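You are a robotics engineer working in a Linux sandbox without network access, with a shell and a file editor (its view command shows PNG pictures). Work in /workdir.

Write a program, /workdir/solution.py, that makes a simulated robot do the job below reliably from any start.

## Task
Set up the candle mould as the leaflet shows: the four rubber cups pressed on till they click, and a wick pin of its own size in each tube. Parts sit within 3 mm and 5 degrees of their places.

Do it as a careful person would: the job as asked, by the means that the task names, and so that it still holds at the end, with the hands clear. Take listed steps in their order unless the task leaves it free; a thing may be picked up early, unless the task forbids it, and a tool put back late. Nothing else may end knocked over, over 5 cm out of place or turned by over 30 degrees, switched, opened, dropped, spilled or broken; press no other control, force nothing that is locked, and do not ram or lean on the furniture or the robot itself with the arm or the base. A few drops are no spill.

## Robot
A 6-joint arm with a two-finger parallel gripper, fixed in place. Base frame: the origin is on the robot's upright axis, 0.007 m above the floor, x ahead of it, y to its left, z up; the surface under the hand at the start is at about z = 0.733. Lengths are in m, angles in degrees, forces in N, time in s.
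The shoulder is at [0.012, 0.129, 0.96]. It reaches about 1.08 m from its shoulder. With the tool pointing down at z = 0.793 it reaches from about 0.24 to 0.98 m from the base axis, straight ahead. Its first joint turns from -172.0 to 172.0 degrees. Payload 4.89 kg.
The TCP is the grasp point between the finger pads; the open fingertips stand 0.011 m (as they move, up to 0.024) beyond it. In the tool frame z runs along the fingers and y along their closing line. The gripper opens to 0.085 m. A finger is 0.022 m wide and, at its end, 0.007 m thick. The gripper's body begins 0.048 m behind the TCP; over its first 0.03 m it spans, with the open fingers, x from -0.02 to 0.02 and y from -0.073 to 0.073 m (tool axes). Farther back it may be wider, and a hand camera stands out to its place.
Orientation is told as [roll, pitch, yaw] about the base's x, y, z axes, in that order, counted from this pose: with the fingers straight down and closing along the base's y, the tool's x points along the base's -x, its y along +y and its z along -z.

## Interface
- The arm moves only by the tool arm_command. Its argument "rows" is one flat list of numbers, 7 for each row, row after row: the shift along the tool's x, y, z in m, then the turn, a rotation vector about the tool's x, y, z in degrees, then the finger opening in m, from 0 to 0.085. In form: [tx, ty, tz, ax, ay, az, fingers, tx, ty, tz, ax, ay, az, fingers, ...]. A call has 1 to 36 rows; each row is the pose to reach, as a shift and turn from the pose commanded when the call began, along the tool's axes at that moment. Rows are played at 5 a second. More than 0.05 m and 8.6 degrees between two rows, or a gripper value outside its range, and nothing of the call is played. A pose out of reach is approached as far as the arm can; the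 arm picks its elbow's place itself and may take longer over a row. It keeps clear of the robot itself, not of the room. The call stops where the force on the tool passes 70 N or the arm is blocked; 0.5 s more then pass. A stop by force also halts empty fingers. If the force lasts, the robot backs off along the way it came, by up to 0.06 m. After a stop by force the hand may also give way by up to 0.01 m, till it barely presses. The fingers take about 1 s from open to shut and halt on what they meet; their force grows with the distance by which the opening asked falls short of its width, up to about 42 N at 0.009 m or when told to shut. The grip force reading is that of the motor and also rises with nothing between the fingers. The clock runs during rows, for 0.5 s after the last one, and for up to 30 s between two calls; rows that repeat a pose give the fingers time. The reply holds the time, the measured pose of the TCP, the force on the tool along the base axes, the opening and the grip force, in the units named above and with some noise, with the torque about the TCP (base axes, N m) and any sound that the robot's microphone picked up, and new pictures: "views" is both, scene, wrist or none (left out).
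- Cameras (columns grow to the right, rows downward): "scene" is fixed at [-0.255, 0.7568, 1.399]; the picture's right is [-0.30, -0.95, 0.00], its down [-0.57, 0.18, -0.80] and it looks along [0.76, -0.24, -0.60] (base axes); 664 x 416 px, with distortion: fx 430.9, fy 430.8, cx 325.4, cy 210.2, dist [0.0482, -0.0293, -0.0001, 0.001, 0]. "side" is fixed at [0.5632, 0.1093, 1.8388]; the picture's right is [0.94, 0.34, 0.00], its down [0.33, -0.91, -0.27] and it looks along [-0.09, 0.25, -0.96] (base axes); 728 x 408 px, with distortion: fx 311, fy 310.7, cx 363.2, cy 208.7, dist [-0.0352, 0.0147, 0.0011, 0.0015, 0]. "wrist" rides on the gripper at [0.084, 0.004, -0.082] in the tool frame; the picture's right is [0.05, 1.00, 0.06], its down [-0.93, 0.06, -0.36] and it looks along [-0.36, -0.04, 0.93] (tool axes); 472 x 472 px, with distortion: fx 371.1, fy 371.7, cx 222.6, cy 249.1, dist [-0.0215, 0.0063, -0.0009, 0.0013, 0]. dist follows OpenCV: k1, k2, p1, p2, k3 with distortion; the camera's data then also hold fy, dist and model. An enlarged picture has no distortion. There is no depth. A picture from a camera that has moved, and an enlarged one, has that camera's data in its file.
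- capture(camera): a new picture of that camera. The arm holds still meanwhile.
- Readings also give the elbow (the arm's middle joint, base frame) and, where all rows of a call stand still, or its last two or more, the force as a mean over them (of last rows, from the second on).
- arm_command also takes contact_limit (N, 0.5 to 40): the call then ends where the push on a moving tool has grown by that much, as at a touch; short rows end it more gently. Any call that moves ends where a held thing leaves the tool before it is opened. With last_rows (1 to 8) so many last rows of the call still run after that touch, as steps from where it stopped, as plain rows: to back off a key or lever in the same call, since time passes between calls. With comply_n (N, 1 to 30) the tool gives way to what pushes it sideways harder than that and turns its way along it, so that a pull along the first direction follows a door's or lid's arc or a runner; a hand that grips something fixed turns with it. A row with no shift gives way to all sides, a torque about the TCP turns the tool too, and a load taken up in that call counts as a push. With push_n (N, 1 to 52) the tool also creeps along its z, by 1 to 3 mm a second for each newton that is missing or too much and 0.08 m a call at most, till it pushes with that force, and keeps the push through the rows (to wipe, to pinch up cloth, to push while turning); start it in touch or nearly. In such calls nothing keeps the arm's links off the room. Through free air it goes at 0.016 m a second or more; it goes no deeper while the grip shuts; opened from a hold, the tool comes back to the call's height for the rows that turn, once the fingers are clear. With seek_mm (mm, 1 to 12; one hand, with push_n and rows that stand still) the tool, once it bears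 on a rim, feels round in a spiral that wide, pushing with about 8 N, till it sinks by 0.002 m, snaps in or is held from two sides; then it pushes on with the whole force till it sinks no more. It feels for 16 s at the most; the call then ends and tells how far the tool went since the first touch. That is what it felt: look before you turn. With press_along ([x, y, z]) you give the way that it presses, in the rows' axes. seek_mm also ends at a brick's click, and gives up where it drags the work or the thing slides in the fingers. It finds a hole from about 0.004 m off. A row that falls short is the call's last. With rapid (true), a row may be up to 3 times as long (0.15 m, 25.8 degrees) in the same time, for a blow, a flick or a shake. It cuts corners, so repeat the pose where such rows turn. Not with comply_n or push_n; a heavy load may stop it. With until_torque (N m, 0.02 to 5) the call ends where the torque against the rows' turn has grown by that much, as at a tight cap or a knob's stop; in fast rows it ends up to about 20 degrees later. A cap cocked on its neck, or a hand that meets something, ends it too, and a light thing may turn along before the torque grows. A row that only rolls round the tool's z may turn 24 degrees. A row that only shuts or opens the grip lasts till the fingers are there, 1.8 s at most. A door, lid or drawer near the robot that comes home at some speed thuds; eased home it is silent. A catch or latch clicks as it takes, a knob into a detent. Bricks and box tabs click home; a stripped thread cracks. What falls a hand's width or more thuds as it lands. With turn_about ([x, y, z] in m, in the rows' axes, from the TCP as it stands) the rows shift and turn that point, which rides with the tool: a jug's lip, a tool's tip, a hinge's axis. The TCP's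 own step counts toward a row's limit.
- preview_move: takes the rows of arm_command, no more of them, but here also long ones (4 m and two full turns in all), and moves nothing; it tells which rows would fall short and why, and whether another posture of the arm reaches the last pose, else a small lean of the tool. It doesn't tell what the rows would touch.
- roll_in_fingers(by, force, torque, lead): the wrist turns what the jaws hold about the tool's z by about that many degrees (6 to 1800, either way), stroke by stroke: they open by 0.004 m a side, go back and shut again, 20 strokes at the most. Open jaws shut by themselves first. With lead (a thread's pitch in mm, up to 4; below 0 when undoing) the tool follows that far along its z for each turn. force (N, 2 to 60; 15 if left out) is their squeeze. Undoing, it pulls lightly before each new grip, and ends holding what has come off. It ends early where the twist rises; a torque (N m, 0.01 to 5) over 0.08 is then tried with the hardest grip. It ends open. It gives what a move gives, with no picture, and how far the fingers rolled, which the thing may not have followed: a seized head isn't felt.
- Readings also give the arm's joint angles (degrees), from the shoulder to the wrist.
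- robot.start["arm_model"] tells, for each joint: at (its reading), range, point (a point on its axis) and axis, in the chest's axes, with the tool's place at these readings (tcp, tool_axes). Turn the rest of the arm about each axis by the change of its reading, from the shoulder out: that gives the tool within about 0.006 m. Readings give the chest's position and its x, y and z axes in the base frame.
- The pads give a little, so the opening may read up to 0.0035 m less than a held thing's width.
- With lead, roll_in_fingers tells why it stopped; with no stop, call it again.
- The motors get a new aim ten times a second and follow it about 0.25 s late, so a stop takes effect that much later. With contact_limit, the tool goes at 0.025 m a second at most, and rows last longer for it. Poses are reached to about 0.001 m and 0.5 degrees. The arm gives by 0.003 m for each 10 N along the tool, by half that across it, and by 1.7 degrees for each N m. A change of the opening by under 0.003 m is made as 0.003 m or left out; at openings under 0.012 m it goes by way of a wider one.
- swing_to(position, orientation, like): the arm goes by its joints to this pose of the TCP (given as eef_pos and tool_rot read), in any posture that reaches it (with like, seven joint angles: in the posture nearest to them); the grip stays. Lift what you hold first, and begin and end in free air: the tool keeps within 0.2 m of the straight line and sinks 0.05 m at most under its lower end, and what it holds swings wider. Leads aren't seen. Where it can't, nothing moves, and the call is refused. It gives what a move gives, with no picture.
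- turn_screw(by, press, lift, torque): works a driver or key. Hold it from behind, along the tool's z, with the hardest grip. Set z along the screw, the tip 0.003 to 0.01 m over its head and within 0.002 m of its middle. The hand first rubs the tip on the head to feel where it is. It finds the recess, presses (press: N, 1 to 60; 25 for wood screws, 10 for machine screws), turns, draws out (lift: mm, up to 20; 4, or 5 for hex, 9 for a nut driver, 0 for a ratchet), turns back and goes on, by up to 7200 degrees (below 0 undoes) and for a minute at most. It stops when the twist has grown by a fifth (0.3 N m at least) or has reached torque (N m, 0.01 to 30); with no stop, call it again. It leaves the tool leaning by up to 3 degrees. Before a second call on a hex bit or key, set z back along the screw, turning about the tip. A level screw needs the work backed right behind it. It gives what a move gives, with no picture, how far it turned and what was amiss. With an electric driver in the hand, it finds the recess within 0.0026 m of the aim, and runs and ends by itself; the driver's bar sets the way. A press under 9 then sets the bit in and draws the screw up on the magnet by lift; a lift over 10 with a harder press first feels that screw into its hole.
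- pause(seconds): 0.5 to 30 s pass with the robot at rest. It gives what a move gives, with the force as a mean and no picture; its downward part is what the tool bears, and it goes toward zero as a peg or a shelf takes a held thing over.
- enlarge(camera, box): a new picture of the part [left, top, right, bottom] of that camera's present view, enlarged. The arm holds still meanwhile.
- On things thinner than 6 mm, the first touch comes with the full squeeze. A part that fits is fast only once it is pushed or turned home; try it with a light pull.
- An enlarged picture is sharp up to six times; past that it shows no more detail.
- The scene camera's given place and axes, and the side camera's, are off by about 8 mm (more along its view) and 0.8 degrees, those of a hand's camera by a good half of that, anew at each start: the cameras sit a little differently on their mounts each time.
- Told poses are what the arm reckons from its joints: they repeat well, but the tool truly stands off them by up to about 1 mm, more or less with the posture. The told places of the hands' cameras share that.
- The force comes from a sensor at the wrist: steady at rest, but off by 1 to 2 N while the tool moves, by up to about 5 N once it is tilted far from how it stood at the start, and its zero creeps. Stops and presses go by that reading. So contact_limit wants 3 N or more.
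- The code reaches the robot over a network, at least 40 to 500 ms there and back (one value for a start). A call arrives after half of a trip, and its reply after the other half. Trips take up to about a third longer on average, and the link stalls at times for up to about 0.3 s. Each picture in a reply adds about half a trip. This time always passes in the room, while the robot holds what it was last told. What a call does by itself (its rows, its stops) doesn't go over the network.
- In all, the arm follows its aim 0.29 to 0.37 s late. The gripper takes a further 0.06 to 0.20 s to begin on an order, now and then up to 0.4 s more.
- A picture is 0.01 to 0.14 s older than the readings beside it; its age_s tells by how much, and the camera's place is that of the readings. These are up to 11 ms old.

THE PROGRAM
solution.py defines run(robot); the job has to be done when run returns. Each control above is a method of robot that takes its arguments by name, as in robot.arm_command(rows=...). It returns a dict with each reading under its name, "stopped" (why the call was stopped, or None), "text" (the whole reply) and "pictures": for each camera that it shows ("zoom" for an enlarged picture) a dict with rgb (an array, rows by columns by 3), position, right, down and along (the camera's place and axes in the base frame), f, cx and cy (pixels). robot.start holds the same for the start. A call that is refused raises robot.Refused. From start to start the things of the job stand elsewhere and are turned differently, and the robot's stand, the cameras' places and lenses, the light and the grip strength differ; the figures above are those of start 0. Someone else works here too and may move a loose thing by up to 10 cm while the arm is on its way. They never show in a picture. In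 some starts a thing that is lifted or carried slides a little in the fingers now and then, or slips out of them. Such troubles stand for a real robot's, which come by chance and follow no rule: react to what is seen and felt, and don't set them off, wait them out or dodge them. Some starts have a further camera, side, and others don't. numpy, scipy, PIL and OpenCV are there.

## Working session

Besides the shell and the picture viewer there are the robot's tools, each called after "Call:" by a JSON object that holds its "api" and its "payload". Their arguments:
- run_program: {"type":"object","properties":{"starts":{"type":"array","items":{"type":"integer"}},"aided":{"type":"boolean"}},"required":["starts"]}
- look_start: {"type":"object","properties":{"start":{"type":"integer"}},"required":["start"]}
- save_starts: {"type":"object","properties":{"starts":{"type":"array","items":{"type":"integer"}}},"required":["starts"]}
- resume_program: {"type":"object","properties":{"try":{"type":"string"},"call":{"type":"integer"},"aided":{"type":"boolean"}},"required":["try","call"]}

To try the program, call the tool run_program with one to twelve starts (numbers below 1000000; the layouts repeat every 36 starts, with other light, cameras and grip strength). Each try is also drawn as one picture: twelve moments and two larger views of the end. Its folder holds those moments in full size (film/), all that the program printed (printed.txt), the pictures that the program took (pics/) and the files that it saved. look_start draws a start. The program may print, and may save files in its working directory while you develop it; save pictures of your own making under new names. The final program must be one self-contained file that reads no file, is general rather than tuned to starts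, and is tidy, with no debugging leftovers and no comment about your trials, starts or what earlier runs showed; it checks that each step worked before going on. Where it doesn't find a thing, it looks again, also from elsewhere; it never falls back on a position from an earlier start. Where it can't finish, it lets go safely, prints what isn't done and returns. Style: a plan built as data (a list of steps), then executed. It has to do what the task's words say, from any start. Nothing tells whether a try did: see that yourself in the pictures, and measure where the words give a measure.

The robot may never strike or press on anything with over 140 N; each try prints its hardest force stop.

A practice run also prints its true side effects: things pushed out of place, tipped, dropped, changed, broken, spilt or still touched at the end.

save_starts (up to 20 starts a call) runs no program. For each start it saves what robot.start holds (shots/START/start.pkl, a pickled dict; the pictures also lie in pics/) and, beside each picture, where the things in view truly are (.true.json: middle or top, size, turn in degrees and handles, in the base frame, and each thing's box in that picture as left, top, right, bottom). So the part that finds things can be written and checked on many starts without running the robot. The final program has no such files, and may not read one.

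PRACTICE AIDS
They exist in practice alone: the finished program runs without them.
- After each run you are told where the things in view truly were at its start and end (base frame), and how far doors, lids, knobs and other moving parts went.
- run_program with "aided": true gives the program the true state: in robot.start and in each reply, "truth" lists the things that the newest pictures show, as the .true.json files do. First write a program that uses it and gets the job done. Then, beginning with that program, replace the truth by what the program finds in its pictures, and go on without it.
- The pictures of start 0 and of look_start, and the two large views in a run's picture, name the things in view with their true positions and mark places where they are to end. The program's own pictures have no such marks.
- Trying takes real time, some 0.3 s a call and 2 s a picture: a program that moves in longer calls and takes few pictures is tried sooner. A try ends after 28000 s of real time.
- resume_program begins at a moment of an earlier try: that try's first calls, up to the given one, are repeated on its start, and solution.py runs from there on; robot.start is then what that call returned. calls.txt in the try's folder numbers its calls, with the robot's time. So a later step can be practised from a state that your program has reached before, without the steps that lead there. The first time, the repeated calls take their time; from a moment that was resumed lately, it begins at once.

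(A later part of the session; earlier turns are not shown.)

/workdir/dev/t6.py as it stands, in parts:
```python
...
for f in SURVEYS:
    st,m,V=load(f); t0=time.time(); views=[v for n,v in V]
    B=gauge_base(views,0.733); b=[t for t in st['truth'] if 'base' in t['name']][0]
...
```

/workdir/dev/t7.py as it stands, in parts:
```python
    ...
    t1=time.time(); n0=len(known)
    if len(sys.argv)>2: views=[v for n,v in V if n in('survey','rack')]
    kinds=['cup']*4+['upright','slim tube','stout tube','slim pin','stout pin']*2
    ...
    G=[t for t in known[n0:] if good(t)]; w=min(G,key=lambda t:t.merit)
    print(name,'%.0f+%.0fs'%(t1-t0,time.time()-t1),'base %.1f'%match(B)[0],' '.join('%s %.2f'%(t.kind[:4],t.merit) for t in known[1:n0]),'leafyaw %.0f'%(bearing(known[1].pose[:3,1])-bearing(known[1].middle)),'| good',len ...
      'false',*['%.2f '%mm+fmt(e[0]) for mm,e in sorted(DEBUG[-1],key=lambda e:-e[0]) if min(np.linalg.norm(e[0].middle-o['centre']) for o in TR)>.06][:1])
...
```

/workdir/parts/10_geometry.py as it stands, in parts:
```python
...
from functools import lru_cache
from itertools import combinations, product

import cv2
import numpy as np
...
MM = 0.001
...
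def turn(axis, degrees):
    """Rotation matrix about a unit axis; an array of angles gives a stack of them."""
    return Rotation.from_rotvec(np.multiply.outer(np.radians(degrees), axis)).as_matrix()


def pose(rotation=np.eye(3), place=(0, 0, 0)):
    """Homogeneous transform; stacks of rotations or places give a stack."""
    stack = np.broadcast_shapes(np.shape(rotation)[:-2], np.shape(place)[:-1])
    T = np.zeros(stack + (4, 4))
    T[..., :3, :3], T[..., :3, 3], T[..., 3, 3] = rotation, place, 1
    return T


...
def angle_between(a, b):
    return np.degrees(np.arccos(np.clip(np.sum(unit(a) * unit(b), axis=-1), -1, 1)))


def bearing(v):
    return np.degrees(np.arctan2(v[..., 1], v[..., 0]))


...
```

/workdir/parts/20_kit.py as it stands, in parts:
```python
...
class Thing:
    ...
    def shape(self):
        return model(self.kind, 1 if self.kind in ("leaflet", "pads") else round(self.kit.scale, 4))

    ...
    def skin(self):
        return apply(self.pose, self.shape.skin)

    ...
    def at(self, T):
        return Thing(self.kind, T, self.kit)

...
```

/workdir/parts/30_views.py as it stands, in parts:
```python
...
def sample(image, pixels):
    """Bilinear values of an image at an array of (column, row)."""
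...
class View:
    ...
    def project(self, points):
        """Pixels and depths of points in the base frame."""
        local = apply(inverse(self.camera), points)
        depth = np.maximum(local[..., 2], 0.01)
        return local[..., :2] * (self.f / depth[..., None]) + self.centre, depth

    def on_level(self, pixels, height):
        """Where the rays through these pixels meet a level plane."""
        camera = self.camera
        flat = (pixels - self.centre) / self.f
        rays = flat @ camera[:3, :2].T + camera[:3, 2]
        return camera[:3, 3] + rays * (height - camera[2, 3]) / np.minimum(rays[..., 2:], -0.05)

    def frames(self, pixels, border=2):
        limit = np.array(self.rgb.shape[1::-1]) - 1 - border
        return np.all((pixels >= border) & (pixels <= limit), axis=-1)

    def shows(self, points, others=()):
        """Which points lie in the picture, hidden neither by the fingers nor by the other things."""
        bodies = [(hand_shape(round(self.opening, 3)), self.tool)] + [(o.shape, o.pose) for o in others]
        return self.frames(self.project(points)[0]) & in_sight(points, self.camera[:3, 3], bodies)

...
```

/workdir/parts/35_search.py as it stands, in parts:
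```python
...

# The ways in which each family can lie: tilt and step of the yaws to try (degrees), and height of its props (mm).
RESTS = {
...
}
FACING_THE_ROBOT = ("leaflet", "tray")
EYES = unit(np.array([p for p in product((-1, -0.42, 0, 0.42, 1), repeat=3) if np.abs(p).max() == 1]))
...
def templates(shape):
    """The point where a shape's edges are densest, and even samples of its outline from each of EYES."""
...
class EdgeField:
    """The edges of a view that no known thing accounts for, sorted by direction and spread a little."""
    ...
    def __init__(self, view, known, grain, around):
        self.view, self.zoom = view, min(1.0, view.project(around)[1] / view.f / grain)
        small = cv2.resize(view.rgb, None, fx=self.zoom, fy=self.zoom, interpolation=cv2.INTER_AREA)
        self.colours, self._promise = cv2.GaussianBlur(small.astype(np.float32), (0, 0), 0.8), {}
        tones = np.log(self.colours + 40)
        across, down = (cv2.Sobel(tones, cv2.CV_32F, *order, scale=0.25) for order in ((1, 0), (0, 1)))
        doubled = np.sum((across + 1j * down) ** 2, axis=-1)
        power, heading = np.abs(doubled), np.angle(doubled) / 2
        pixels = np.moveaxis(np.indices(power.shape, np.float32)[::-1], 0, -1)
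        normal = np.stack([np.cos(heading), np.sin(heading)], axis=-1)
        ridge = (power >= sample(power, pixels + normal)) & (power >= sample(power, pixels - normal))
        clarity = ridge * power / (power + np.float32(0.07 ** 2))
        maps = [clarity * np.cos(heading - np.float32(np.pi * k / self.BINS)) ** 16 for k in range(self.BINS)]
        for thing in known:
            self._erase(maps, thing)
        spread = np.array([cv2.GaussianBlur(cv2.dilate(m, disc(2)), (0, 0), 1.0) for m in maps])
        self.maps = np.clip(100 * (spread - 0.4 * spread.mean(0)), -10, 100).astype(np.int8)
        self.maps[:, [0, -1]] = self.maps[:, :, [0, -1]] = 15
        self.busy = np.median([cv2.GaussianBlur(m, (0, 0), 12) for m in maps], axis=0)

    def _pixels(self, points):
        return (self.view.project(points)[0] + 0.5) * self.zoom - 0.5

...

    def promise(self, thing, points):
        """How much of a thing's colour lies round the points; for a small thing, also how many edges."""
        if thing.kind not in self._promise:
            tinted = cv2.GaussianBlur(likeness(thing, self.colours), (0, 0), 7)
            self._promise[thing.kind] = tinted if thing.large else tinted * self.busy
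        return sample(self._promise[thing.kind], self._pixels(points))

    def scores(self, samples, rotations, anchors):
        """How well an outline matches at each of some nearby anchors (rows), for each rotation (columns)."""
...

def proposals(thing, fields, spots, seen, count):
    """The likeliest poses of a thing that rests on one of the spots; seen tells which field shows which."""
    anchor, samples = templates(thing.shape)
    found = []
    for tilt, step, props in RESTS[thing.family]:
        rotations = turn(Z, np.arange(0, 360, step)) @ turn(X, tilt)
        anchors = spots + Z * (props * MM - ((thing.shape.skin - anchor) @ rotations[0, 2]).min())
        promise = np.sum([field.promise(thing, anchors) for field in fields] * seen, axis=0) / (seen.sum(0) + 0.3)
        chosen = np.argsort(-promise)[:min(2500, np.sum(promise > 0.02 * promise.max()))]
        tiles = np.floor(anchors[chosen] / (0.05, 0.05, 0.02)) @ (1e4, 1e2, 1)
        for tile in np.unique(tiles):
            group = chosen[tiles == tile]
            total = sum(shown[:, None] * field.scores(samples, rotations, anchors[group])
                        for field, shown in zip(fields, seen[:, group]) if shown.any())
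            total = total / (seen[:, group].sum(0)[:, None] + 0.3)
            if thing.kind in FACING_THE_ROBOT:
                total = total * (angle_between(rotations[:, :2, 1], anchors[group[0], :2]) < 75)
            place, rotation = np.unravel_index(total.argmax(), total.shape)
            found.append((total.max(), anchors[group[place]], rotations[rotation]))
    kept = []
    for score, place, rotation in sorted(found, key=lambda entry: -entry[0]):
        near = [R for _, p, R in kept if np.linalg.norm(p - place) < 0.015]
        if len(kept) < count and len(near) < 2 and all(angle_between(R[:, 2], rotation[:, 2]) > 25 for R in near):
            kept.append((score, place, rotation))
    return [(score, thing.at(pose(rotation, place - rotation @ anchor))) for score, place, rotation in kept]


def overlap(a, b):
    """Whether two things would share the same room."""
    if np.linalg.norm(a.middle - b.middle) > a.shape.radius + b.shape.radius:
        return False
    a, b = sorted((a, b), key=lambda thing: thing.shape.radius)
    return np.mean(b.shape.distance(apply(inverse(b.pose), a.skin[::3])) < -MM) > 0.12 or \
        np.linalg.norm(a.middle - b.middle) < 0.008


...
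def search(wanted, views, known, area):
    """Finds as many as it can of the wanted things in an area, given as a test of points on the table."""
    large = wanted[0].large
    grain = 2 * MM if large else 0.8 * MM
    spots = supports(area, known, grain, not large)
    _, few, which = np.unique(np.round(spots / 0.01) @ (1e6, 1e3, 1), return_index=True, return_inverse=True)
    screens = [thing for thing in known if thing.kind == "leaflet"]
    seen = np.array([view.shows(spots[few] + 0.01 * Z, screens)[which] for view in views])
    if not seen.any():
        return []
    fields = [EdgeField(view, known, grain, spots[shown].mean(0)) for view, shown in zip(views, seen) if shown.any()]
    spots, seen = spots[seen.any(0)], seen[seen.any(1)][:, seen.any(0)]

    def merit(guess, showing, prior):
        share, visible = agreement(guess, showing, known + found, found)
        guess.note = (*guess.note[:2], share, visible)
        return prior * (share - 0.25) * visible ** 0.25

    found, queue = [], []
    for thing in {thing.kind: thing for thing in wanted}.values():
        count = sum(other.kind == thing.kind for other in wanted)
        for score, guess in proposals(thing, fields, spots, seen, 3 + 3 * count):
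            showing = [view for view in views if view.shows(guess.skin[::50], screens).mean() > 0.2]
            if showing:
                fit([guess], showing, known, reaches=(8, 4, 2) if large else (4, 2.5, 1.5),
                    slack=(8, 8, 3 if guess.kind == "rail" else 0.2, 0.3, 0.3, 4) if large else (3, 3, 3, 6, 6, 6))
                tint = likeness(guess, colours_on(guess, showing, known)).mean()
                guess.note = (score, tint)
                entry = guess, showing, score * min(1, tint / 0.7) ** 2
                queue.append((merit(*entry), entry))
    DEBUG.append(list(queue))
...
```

View /workdir/v/x.png

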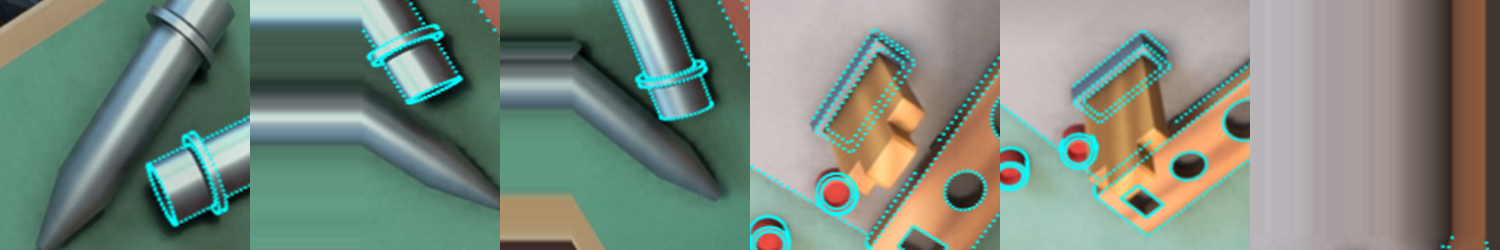

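```bash
cd /workdir && python - <<'EOF'
p='/workdir/parts/35_search.py'; s=open(p).read()
a=s.index("# The ways in which each family"); b=s.index("FACING_THE_ROBOT =")
s=s[:a]+'''class Rest(NamedTuple):
    """A way to lie: the tilt and the step of the yaws to try, how high it is propped (mm), how usual it is."""
    tilt: float
    step: float = 360
    props: float = 0
    odds: float = 1


RESTS = {
    "base": [Rest(0, 3)], "rack": [Rest(0, 3)], "tray": [Rest(0, 3)], "leaflet": [Rest(60, 2)],
    "rail": [Rest(0, 3, props=15), Rest(0, 3, props=4)],
    "cup": [Rest(0), Rest(28, 30, odds=0.85), Rest(90, 15, odds=0.7)],
    "upright": [Rest(0, 6), Rest(90, 4, odds=0.6)],
    "tube": [Rest(0), Rest(74, 3), Rest(86, 3), Rest(91, 3, props=6), Rest(180, odds=0.6)],
    "pin": [Rest(0), Rest(0, props=-7), Rest(14, 30), Rest(180, odds=0.7),
            *(Rest(tilt, 8) for tilt in (58, 72, 88, 110, 124, 138))],
}
'''+s[b:]
a=s.index("        self.maps[:, [0, -1]]"); b=s.index("        self.busy =")
s=s[:a]+'''        ground = view.on_level((pixels[4::8, 4::8] + 0.5) / self.zoom - 0.5, around[2])
        open_to_view = view.shows(ground.reshape(-1, 3), [thing for thing in known if thing.kind == "leaflet"])
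        self.open = cv2.resize(open_to_view.reshape(ground.shape[:2]).astype(np.float32), power.shape[::-1])
        self.open[[0, -1]] = self.open[:, [0, -1]] = 0
        self.maps[:, self.open < 0.5] = 20
'''+s[b:]
s=s.replace('''    def promise(self''','''    def shows(self, points):
        return sample(self.open, self._pixels(points)) > 0.5

    def promise(self''')
a=s.index("def proposals("); b=s.index("def overlap(")
s=s[:a]+'''def proposals(thing, fields, spots, count):
    """The likeliest poses, with their scores, of a thing that rests on one of the spots."""
    anchor, samples = templates(thing.shape)
    found = []
    for rest in RESTS[thing.family]:
        rotations = turn(Z, np.arange(0, 360, rest.step)) @ turn(X, rest.tilt)
        anchors = spots + Z * (rest.props * MM - ((thing.shape.skin - anchor) @ rotations[0, 2]).min())
        seen = np.array([field.shows(anchors) for field in fields])
        shares = seen / (seen.sum(0) + 0.3)
        promise = np.sum([field.promise(thing, anchors) for field in fields] * shares, axis=0)
        chosen = np.argsort(-promise)[:min(2500, np.sum(promise > 0.02 * promise.max()))]
        tiles = np.floor(anchors[chosen] / (0.05, 0.05, 0.02)) @ (1e4, 1e2, 1)
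        for tile in np.unique(tiles):
            group = chosen[tiles == tile]
            total = sum(share[:, None] * field.scores(samples, rotations, anchors[group])
                        for field, share in zip(fields, shares[:, group]) if share.any())
            if thing.kind in FACING_THE_ROBOT:
                total = total * (angle_between(rotations[:, :2, 1], anchors[group[0], :2]) < 75)
            place, rotation = np.unravel_index(total.argmax(), total.shape)
            found.append((total.max() * rest.odds, anchors[group[place]], rotations[rotation]))
    kept = []
    for score, place, rotation in sorted(found, key=lambda entry: -entry[0]):
        near = [R for _, p, R in kept if np.linalg.norm(p - place) < 0.025]
        if len(kept) < count and len(near) < 2 and all(angle_between(R[:, 2], rotation[:, 2]) > 22 for R in near):
            kept.append((score, place, rotation))
    return [(score, thing.at(pose(rotation, place - rotation @ anchor))) for score, place, rotation in kept]


'''+s[b:]
a=s.index("    _, few, which = np.unique"); b=s.index("    def merit(")
s=s[:a]+'''    few = spots[::len(spots) // 300 + 1]
    framed = [few[view.frames(view.project(few)[0])] for view in views]
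    fields = [EdgeField(view, known, grain, part.mean(0)) for view, part in zip(views, framed) if len(part)]
    if not fields:
        return []

'''+s[b:]
s=s.replace("proposals(thing, fields, spots, seen, 3 + 3 * count)","proposals(thing, fields, spots, 4 + 3 * count - 3 * large)")
s=s.replace("[view for view in views if view.shows(guess.skin[::50], screens).mean() > 0.2]","[field.view for field in fields if field.shows(guess.skin[::20]).mean() > 0.2]")
open(p,'w').write(s)
p='/workdir/parts/10_geometry.py'; s=open(p).read()
s=s.replace("from itertools import combinations, product\n","from itertools import combinations, product\nfrom typing import NamedTuple\n"); open(p,'w').write(s)
p='/workdir/dev/t7.py'; s=open(p).read()
s=s.replace("if len(sys.argv)>2: views=[v for n,v in V if n in('survey','rack')]","views=[v for n,v in V]").replace("' '.join('%s %.2f'%(t.kind[:4],t.merit) for t in known[1:n0]),'leafyaw %.0f'%(bearing(known[1].pose[:3,1])-bearing(known[1].middle))","' '.join('%.1f'%t.merit for t in known[1:n0]),'%.0f'%(bearing(known[1].pose[:3,1])-bearing(known[1].middle))"); open(p,'w').write(s)
EOF
(python dev/t7.py a > /tmp/a.txt 2>&1 & python dev/t7.py b > /tmp/b.txt 2>&1; wait); cat /tmp/a.txt /tmp/b.txt
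```

```text
1 6+16s base 0.5 0.8 2.3 1.7 0.3 -17 | good 14 err 1.6 1 weakest 0.66 slim tube(0.41 0.60 0.64 995) false 0.10 stout tube(0.21 0.86 0.40 120)
21 5+14s base 1.1 0.5 2.2 1.6 0.5 -1 | good 14 err 2.8 1 weakest 0.64 upright(0.38 0.94 0.62 404) false 0.29 upright(0.36 0.68 0.48 186)
36 5+12s base 1.1 1.1 2.1 0.7 0.6 -4 | good 14 err 5.5 2 weakest 0.41 slim tube(0.41 0.53 0.59 690) false 0.17 slim tube(0.25 0.74 0.48 78)
39 5+13s base 0.5 0.7 2.2 1.8 0.7 -9 | good 14 err 1.6 1 weakest 0.64 upright(0.37 0.88 0.68 272) false 0.17 slim pin(0.36 0.52 0.47 197)
42 5+12s base 1.1 0.8 2.0 1.8 0.3 -7 | good 14 err 1.4 1 weakest 0.51 upright(0.33 0.89 0.62 290) false 0.13 stout pin(0.27 0.99 0.37 239)
44 6+14s base 1.0 0.7 2.0 1.7 0.6 -3 | good 14 err 1.5 2 weakest 0.51 upright(0.27 0.95 0.70 317) false 0.19 stout pin(0.28 0.96 0.42 238)
46 5+12s base 1.0 0.9 2.0 1.5 0.8 -23 | good 14 err 4.3 17 weakest 0.14 slim pin(0.32 0.74 0.34 554) false 0.12 cup(0.21 0.68 0.43 94)
48 4+13s base 0.8 0.8 2.1 1.9 0.7 -11 | good 14 err 1.8 2 weakest 0.45 slim tube(0.35 0.58 0.61 700) false 0.20 cup(0.24 0.69 0.52 91)
50 7+18s base 0.7 1.4 1.9 1.5 0.5 -16 | good 14 err 2.5 1 weakest 0.69 upright(0.36 0.95 0.67 420) false 0.22 stout tube(0.30 0.57 0.62 91)
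4 6+15s base 2.3 1.2 2.0 2.0 0.8 -11 | good 14 err 8.2 1 weakest 0.52 upright(0.33 0.94 0.64 257) false 0.07 stout pin(0.24 0.93 0.33 257)
38 6+13s base 1.2 0.8 2.0 1.8 0.4 0 | good 14 err 1.5 1 weakest 0.34 slim tube(0.33 0.63 0.47 994) false 0.16 cup(0.23 0.65 0.51 104)
41 5+13s base 2.0 0.7 1.8 1.7 0.6 -12 | good 14 err 4.1 4 weakest 0.34 upright(0.32 0.86 0.56 142) false 0.09 stout tube(0.28 0.99 0.34 204)
43 5+13s base 1.0 0.5 1.9 1.9 0.9 1 | good 14 err 1.5 1 weakest 0.76 upright(0.37 0.91 0.71 390) false 0.12 cup(0.17 0.72 0.47 97)
45 5+14s base 1.7 0.6 2.0 1.7 0.8 -4 | good 14 err 2.2 7 weakest 0.42 stout pin(0.44 0.83 0.47 367) false 0.21 stout pin(0.30 0.69 0.43 243)
47 5+12s base 0.9 0.9 1.8 1.8 0.5 -11 | good 14 err 5.6 5 weakest 0.46 upright(0.28 0.94 0.65 265) false 0.17 stout pin(0.28 0.86 0.40 237)
49 5+12s base 0.9 0.7 2.0 1.9 0.6 -12 | good 14 err 1.8 1 weakest 0.54 slim tube(0.48 0.52 0.63 894) false 0.17 stout tube(0.26 0.98 0.45 134)
51 7+20s base 0.8 1.5 1.8 1.7 0.6 -4 | good 13 err 3.0 3 weakest 0.28 upright(0.26 0.93 0.49 361) false 0.21 stout pin(0.30 0.98 0.43 252)
    BAD upright(0.16 0.81 0.43 335) 0.12 [0.283 1.145 0.748] 90 [320.  90.]
    MISSED oak upright [0.335, 0.726, 0.801] 0 [('0.10', 'upright(0.22 0.81 0.34 521)', 0)]
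```

```bash
cd /workdir && ls -la . parts dev runs && cat parts/10_geometry.py parts/20_kit.py
```

```text
.:
total 92
drwxr-xr-x  9 agent agent  4096 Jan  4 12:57 .
drwxr-xr-x 22 root  root   4096 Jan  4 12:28 ..
drwxr-xr-x  2 agent agent  4096 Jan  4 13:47 dev
drwxr-xr-x  2 agent agent  4096 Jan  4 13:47 parts
drwxr-xr-x  2 agent agent  4096 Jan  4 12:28 pics
drwxr-xr-x 28 agent agent  4096 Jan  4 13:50 runs
drwxr-xr-x 38 agent agent  4096 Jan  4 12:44 shots
-rw-r--r--  1 agent agent 55304 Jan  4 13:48 solution.py
drwxr-xr-x  3 agent agent  4096 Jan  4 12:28 start0
drwxr-xr-x  2 agent agent  4096 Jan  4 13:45 v

dev:
total 144
drwxr-xr-x 2 agent agent  4096 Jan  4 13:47 .
drwxr-xr-x 9 agent agent  4096 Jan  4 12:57 ..
-rw-r--r-- 1 agent agent  3497 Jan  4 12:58 cal.pkl
-rw-r--r-- 1 agent agent  2214 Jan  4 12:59 cal2.pkl
-rw-r--r-- 1 agent agent  1809 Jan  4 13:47 collect.py
-rw-r--r-- 1 agent agent  4599 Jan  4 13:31 exp1.py
-rw-r--r-- 1 agent agent   860 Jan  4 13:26 exp2.py
-rw-r--r-- 1 agent agent  7362 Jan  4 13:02 geom_old.py
-rw-r--r-- 1 agent agent  4241 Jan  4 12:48 kin.py
-rw-r--r-- 1 agent agent  1478 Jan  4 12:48 leaf.py
-rw-r--r-- 1 agent agent  2308 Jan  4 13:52 lib.py
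-rw-r--r-- 1 agent agent  1959 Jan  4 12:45 lib0.py
-rw-r--r-- 1 agent agent  3787 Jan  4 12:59 m1.pkl
-rw-r--r-- 1 agent agent  9226 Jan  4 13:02 measure.py
-rw-r--r-- 1 agent agent   604 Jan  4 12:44 mont.py
-rw-r--r-- 1 agent agent   178 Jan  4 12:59 par.json
-rw-r--r-- 1 agent agent   632 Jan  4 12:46 sheet.py
-rw-r--r-- 1 agent agent  1330 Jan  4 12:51 st.py
-rw-r--r-- 1 agent agent   954 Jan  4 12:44 stats0.py
-rw-r--r-- 1 agent agent   940 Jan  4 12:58 t1.py
-rw-r--r-- 1 agent agent  1667 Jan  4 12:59 t2.py
-rw-r--r-- 1 agent agent  1955 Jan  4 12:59 t3.py
-rw-r--r-- 1 agent agent   398 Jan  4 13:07 t4.py
-rw-r--r-- 1 agent agent  2374 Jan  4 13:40 t5.py
-rw-r--r-- 1 agent agent   744 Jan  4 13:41 t6.py
-rw-r--r-- 1 agent agent  2472 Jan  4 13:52 t7.py
-rw-r--r-- 1 agent agent   947 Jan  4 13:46 t8.py
-rw-r--r-- 1 agent agent   423 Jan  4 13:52 t9.py
-rw-r--r-- 1 agent agent 11061 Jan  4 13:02 views_old.py

parts:
total 68
drwxr-xr-x 2 agent agent  4096 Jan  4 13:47 .
drwxr-xr-x 9 agent agent  4096 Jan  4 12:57 ..
-rw-r--r-- 1 agent agent  7433 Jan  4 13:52 10_geometry.py
-rw-r--r-- 1 agent agent  6134 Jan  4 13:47 20_kit.py
-rw-r--r-- 1 agent agent 11978 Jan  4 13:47 30_views.py
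-rw-r--r-- 1 agent agent 16752 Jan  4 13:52 35_search.py
-rw-r--r-- 1 agent agent  7585 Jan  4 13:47 40_arm.py
-rw-r--r-- 1 agent agent  4043 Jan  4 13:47 50_room.py

runs:
total 112
drwxr-xr-x 28 agent agent 4096 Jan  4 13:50 .
drwxr-xr-x  9 agent agent 4096 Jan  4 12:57 ..
drwxr-xr-x  4 agent agent 4096 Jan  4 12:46 003_start0
drwxr-xr-x  4 agent agent 4096 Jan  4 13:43 004_start1
drwxr-xr-x  4 agent agent 4096 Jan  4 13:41 004_start14
drwxr-xr-x  4 agent agent 4096 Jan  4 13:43 004_start21
drwxr-xr-x  4 agent agent 4096 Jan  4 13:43 004_start4
drwxr-xr-x  4 agent agent 4096 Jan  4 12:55 005_start1
drwxr-xr-x  4 agent agent 4096 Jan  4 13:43 006_start36
drwxr-xr-x  4 agent agent 4096 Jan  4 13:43 006_start38
drwxr-xr-x  4 agent agent 4096 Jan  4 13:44 006_start39
drwxr-xr-x  4 agent agent 4096 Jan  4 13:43 006_start41
drwxr-xr-x  4 agent agent 4096 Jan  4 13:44 006_start42
drwxr-xr-x  4 agent agent 4096 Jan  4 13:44 006_start43
drwxr-xr-x  4 agent agent 4096 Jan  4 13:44 006_start44
drwxr-xr-x  4 agent agent 4096 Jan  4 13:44 006_start45
drwxr-xr-x  4 agent agent 4096 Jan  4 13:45 006_start46
drwxr-xr-x  4 agent agent 4096 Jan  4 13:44 006_start47
drwxr-xr-x  4 agent agent 4096 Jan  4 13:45 006_start48
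drwxr-xr-x  4 agent agent 4096 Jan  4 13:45 006_start49
drwxr-xr-x  4 agent agent 4096 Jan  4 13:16 007_start3
drwxr-xr-x  4 agent agent 4096 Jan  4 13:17 008_start3
drwxr-xr-x  4 agent agent 4096 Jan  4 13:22 009_start3
drwxr-xr-x  4 agent agent 4096 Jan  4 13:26 010_start32
drwxr-xr-x  4 agent agent 4096 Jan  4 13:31 011_start32
drwxr-xr-x  4 agent agent 4096 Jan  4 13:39 012_start32
drwxr-xr-x  4 agent agent 4096 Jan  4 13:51 013_start50
drwxr-xr-x  4 agent agent 4096 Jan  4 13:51 013_start51
from dataclasses import dataclass
from functools import lru_cache
from itertools import combinations, product
from typing import NamedTuple

import cv2
import numpy as np
from scipy.optimize import least_squares
from scipy.spatial.transform import Rotation

MM = 0.001
X, Y, Z = np.eye(3)


# ---------------------------------------------------------------- geometry

def unit(v):
    return v / np.maximum(np.linalg.norm(v, axis=-1, keepdims=True), 1e-12)


def turn(axis, degrees):
    """Rotation matrix about a unit axis; an array of angles gives a stack of them."""
    return Rotation.from_rotvec(np.multiply.outer(np.radians(degrees), axis)).as_matrix()


def pose(rotation=np.eye(3), place=(0, 0, 0)):
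    """Homogeneous transform; stacks of rotations or places give a stack."""
    stack = np.broadcast_shapes(np.shape(rotation)[:-2], np.shape(place)[:-1])
    T = np.zeros(stack + (4, 4))
    T[..., :3, :3], T[..., :3, 3], T[..., 3, 3] = rotation, place, 1
    return T


def inverse(T):
    back = np.swapaxes(T[..., :3, :3], -1, -2)
    return pose(back, -(back @ T[..., :3, 3:])[..., 0])


def apply(T, points):
    return np.asarray(points) @ T[:3, :3].T + T[:3, 3]


def shifted(T, by):
    return pose(T[..., :3, :3], T[..., :3, 3] + by)


def turned(T, rotation, about):
    return pose(rotation, about - rotation @ about) @ T


def frame(z, x_hint=X):
    """Axes with the given z, and x as near to the hint as can be."""
    z = unit(np.asarray(z, float))
    y = np.cross(z, x_hint)
    y = unit(y if np.linalg.norm(y) > 1e-6 else np.cross(z, np.roll(x_hint, 1)))
    return np.column_stack([np.cross(y, z), y, z])


def rotation_vector(R):
    return Rotation.from_matrix(R).as_rotvec(degrees=True)


def angle_between(a, b):
    return np.degrees(np.arccos(np.clip(np.sum(unit(a) * unit(b), axis=-1), -1, 1)))


def bearing(v):
    return np.degrees(np.arctan2(v[..., 1], v[..., 0]))


def spaced(a, b, step):
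    return np.linspace(a, b, int(np.ceil(np.linalg.norm(np.subtract(b, a)) / step + 0.013)) + 1)


class Shape:
    """A body made of boxes and turned profiles. It is drawn in mm and kept in m.

    It has convex solids (to tell what hides what), weighted edge samples (to match
    with pictures) and a skin of points (to keep the hand clear of it).
    """

    SIDES = 12

    def __init__(self, scale=1.0, step=2.0):
        self.mm, self.step = scale * MM, step
        self.planes = np.zeros((0, self.SIDES + 2, 4))
        self.creases = np.zeros((0, 7))
        self.flanks = np.zeros((0, 6))
        self.skin = np.zeros((0, 3))

    def _add_solid(self, normals, offsets, skin):
        planes = np.column_stack([normals, np.multiply(offsets, self.mm)])
        self.planes = np.concatenate([self.planes, np.resize(planes, (1, self.SIDES + 2, 4))])
        self.skin = np.vstack([self.skin, skin * self.mm])
        self.middle = (self.skin.min(0) + self.skin.max(0)) / 2
        self.radius = np.linalg.norm(self.skin - self.middle, axis=1).max()

    def _add_crease(self, points, tangents, weight):
        if weight:
            rows = np.column_stack([points * self.mm, unit(tangents), np.full(len(points), weight)])
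            self.creases = np.vstack([self.creases, rows])

    def line(self, a, b, weight=1.0):
        marks = spaced(a, b, self.step)
        self._add_crease((marks[1:] + marks[:-1]) / 2, np.diff(marks, axis=0), weight)

    def rectangle(self, xs, ys, z, weight=1.0):
        for k in range(2):
            self.line((xs[0], ys[k], z), (xs[1], ys[k], z), weight)
            self.line((xs[k], ys[0], z), (xs[k], ys[1], z), weight)

    @staticmethod
    def _spokes(count):
        return turn(Z, np.arange(count) * 360 / count)[:, :, 0]

    def ring(self, radius, z, weight=1.0, at=(0, 0)):
        out = self._spokes(max(10, int(2 * np.pi * radius / self.step)))
        self._add_crease(out * radius + (*at, z), np.cross(Z, out), weight)

    def box(self, xs, ys, zs, top=0.0, sides=0.0, foot=0.0):
        """A solid box; top, sides and foot weigh how well those edges show."""
        low, high = np.sort([xs, ys, zs], axis=1).T
        grid = np.array(list(product(*(spaced(a, b, 4.0) for a, b in zip(low, high)))))
        outside = np.any(np.isclose(grid, low) | np.isclose(grid, high), axis=1)
        self._add_solid(np.vstack([np.eye(3), -np.eye(3)]), np.r_[high, -low], grid[outside])
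        self.rectangle(xs, ys, zs[1], top)
        self.rectangle(xs, ys, zs[0], foot)
        for x, y in product(xs, ys):
            self.line((x, y, zs[0]), (x, y, zs[1]), sides)

    def lathe(self, profile, at=(0, 0), weight=1.0):
        """A turned solid from (radius, height, weight of the ring there), bottom to top."""
        for radius, z, ring_weight in profile:
            self.ring(radius, z, ring_weight, at)
        for (r0, z0, _), (r1, z1, _) in zip(profile, profile[1:]):
            if z1 <= z0:
                continue
            slope, inset = (r1 - r0) / (z1 - z0), np.cos(np.pi / self.SIDES)
            length = np.hypot(1, slope * inset)
            normals = np.vstack([(self._spokes(self.SIDES) - slope * inset * Z) / length, Z, -Z])
            offsets = np.r_[[(r0 - slope * z0) * inset / length] * self.SIDES, z1, -z0]
            skin = [self._spokes(max(4, int(2.2 * r))) * r + (*at, z)
                    for r, z in spaced((r0, z0), (r1, z1), 4.0)]
            self._add_solid(normals, offsets + normals[:, :2] @ at, np.vstack(skin))
            marks = spaced((r0, z0), (r1, z1), self.step) * self.mm
            rows = [(at[0] * self.mm, at[1] * self.mm, z, r, slope, weight)
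                    for r, z in (marks[1:] + marks[:-1]) / 2]
            self.flanks = np.vstack([self.flanks, rows])

    def hides(self, points, eye, grow):
        """Which of the points the body, grown by a margin, hides from the eye."""
        normals, offsets = self.planes[..., :3].reshape(-1, 3), self.planes[..., 3].ravel() + grow
        along = points @ normals.T
        slope = (eye @ normals.T - along).reshape(len(points), *self.planes.shape[:2])
        slope[np.abs(slope) < 1e-12] = 1e-12
        cut = (offsets - along).reshape(slope.shape) / slope
        enter = np.where(slope < 0, cut, 0).max(-1)
        leave = np.where(slope > 0, cut, 1).min(-1)
        return np.any(enter < leave, axis=1)

    def distance(self, points):
        """Distance of the points from the body, a little short at corners; negative inside."""
        gaps = points @ self.planes[..., :3].reshape(-1, 3).T - self.planes[..., 3].ravel()
        return gaps.reshape(len(points), *self.planes.shape[:2]).max(-1).min(-1)

    def outline(self, eye):
        """Rows of (point, tangent, weight) for the edges that an eye at this place sees."""
        centres, (radius, slope, weight) = self.flanks[:, :3], self.flanks[:, 3:].T
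        to_eye = eye - centres
        toward = unit(to_eye * (1, 1, 0))
        cosine = (radius + slope * to_eye[:, 2]) / np.maximum(np.hypot(*to_eye[:, :2].T), 1e-9)
        sine = np.sqrt(np.maximum(1 - cosine ** 2, 0))
        rows = [self.creases]
        for side in (-1, 1):
            out = toward * cosine[:, None] + np.cross(Z, toward) * side * sine[:, None]
            limb = [centres + out * radius[:, None], unit(Z + out * slope[:, None]), weight]
            rows.append(np.column_stack(limb)[sine > 0.2])
        rows = np.vstack(rows)
        return rows[~self.hides(rows[:, :3], eye, -0.15 * MM)]
# ---------------------------------------------------------------- the kit and the hand

STUDS = (-81, -29, 29, 81)
SOCKETS = (-122, 122)
RACK_HOLES = (-104, -35.6, 32.6, 101)
BORE = {"slim": 10.3, "stout": 15.3}
OPEN = 0.085


def draw_socket(shape, x, inner, outer, zs):
    for side in (-1, 1):
        shape.box((x + side * inner[0], x + side * outer[0]), (-outer[1], outer[1]), zs)
        shape.box((x - outer[0], x + outer[0]), (side * inner[1], side * outer[1]), zs)
    for (a, b), z, weight in ((inner, zs[1], 1), (outer, zs[1], 1), (outer, zs[0], 0.3)):
        shape.rectangle((x - a, x + a), (-b, b), z, weight)


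def draw_base(shape):
    shape.box((-139.4, 139.4), (-44.6, 44.6), (0, 11.7), top=0.3, foot=0.1)
    for x in SOCKETS:
        draw_socket(shape, x, (7.6, 25.55), (11.7, 29.5), (11.7, 32))
    shape.step = 1.2
    for x in STUDS:
        shape.lathe([(3.6, 11.7, 0.3), (3.6, 16.9, 1), (3, 18.65, 1)], at=(x, 0))


def draw_cup(shape):
    shape.lathe([(11, 0, 1), (11, 16, 1)])
    shape.ring(8.4, 16)


def draw_upright(shape):
    shape.box((-24.8, 24.8), (-6.8, 6.8), (0, 90), sides=1, foot=1)
    shape.box((-11.9, 11.9), (-6.9, 6.9), (90, 108), top=0.3, sides=1)
    shape.box((-10, 10), (-6.9, 6.9), (108, 110), top=1)
    for side in (-1, 1):
        shape.rectangle((side * 11.9, side * 24.8), (-6.8, 6.8), 90)


def draw_rail(shape):
    shape.box((-140, 140), (-26, 26), (0, 12), top=1, sides=1, foot=1)
    shape.step = 2.5
    for x in SOCKETS:
        shape.rectangle((x - 7.6, x + 7.6), (-12.6, 12.6), 12)
    for x, size in zip(STUDS, ("slim", "stout", "stout", "slim")):
        shape.ring(BORE[size] + 1.5, 12, at=(x, 0))


def draw_tube(shape, size):
    body, collar, neck = BORE[size] + np.array([0.7, 4.7, 1.5])
    shape.lathe([(3, 0, 1), (body, 28, 0), (body, 92, 0.3), (collar, 92, 1), (collar, 95, 1),
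                 (neck, 95, 0.3), (neck, 112, 1)])
    shape.ring(BORE[size], 112)


def draw_pin(shape, size):
    lead, plug, disc = BORE[size] + np.array([-3, -1, 1.7])
    shape.lathe([(1.5, 0, 0.1), (1.5, 33, 0), (lead, 33, 1), (plug, 36, 0), (plug, 40, 0.3), (disc, 40, 1),
                 (disc, 43, 1), (6, 43, 0.3), (6, 59, 0.5), (4, 61, 1)])


def draw_rack(shape):
    shape.box((-142, 142), (-80, 80), (0, 8), top=1, foot=0.3)
    shape.box((-132, 132), (26, 76), (8, 48.5), top=1, sides=1, foot=0.3)
    shape.box((-132, 132), (-59.5, -29.5), (8, 42), top=1, sides=1, foot=0.3)
    for x, radius in zip(RACK_HOLES, (12, 12, 17, 17)):
        shape.ring(radius, 48.5, at=(x, 51))
        shape.ring(2.4, 42, 0.5, at=(x, -44.5))


def draw_tray(shape):
    shape.box((-140, 140), (-110, 106), (0, 8), top=1, foot=0.3)
    for x in (-70, 70):
        draw_socket(shape, x, (26, 8), (30, 12), (8, 24))
        shape.box((x, x * 9 / 7), (50, 105), (8, 16))


def draw_leaflet(shape):
    shape.box((-210, 210), (-13, 297), (0, 2))
    shape.line((-210, 0, 2), (210, 0, 2))
    for x in (-210, 210):
        shape.line((x, 0, 2), (x, 130, 2), 2)


def draw_pads(shape):
    """The edges of the wide open finger pads that the wrist camera sees, in the tool frame."""
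    for inner, outer in ((-42.7, -49.35), (42.7, 49.35)):
        for x, y in ((11, inner), (11, outer), (-11, inner)):
            shape.line((x, y, -24), (x, y, 3.4))
        shape.line((-6, inner, 11.4), (6, inner, 11.4))
        shape.line((-11, inner, -26.1), (11, inner, -26.1))
        shape.line((11, inner, -26.1), (11, outer, -26.1))
        shape.box((-11, 11), (inner, outer), (-26.1, 11.4))


DRAWINGS = {"base": (draw_base, 4), "rail": (draw_rail, 4), "rack": (draw_rack, 4), "tray": (draw_tray, 4),
            "upright": (draw_upright, 2), "cup": (draw_cup, 1.5), "tube": (draw_tube, 2), "pin": (draw_pin, 1.5),
            "leaflet": (draw_leaflet, 6), "pads": (draw_pads, 1.5)}


@lru_cache(maxsize=64)
def model(kind, scale):
    """The shape of a kind of thing, such as "cup" or "slim pin", standing on its origin."""
    *size, family = kind.split()
    draw, step = DRAWINGS[family]
    shape = Shape(scale, step)
    draw(shape, *size)
    return shape


@dataclass
class Kit:
    """What all things share: their size against the drawings, the table's height and the look of grey."""
    scale: float
    level: float
    grey: np.ndarray = None


@dataclass(eq=False)
class Thing:
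    kind: str
    pose: np.ndarray
    kit: Kit

    @property
    def family(self):
        return self.kind.split()[-1]

    @property
    def shape(self):
        return model(self.kind, 1 if self.kind in ("leaflet", "pads") else round(self.kit.scale, 4))

    @property
    def large(self):
        return self.shape.radius > 0.1

    @property
    def middle(self):
        return apply(self.pose, self.shape.middle)

    @property
    def skin(self):
        return apply(self.pose, self.shape.skin)

    @property
    def axis(self):
        return self.pose[:3, 2]

    def at(self, T):
        return Thing(self.kind, T, self.kit)

    def point(self, x, y, z):
        """Where a point of the drawing (mm) is in the base frame."""
        return apply(self.pose, np.multiply((x, y, z), self.shape.mm))


def tip_reach(opening):
    """How far the fingertips stand beyond the TCP; they swing forward as they shut."""
    return np.sqrt(0.0575 ** 2 - (opening / 2 - 0.0055) ** 2) - 0.033


@lru_cache(maxsize=None)
def hand_shape(opening):
    shape, half, tip = Shape(), opening / 2 / MM, tip_reach(opening) / MM
    for side in (-1, 1):
        for width, thickness, start, end in ((11, 8, 0, 38), (8, 14, 4, 40), (10, 22, 28, 45), (20, 31, 38, 75)):
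            shape.box((-width, width), (side * half, side * (half + thickness)), (tip - end, tip - start))
    shape.box((-20, 20), (-half, half), (tip - 60, tip - 52))
    return shape


@lru_cache(maxsize=None)
def hand_body():
    """Points on the gripper's body and on its camera, in the tool frame."""
    shape = Shape(scale=3)
    for box in (((-38, 38), (-73, 73), (-80, -48)), ((-56, 40), (-43, 43), (-190, -72)),
                ((30, 105), (-28, 28), (-125, -76))):
        shape.box(*np.divide(box, 3))
    return shape.skin
```

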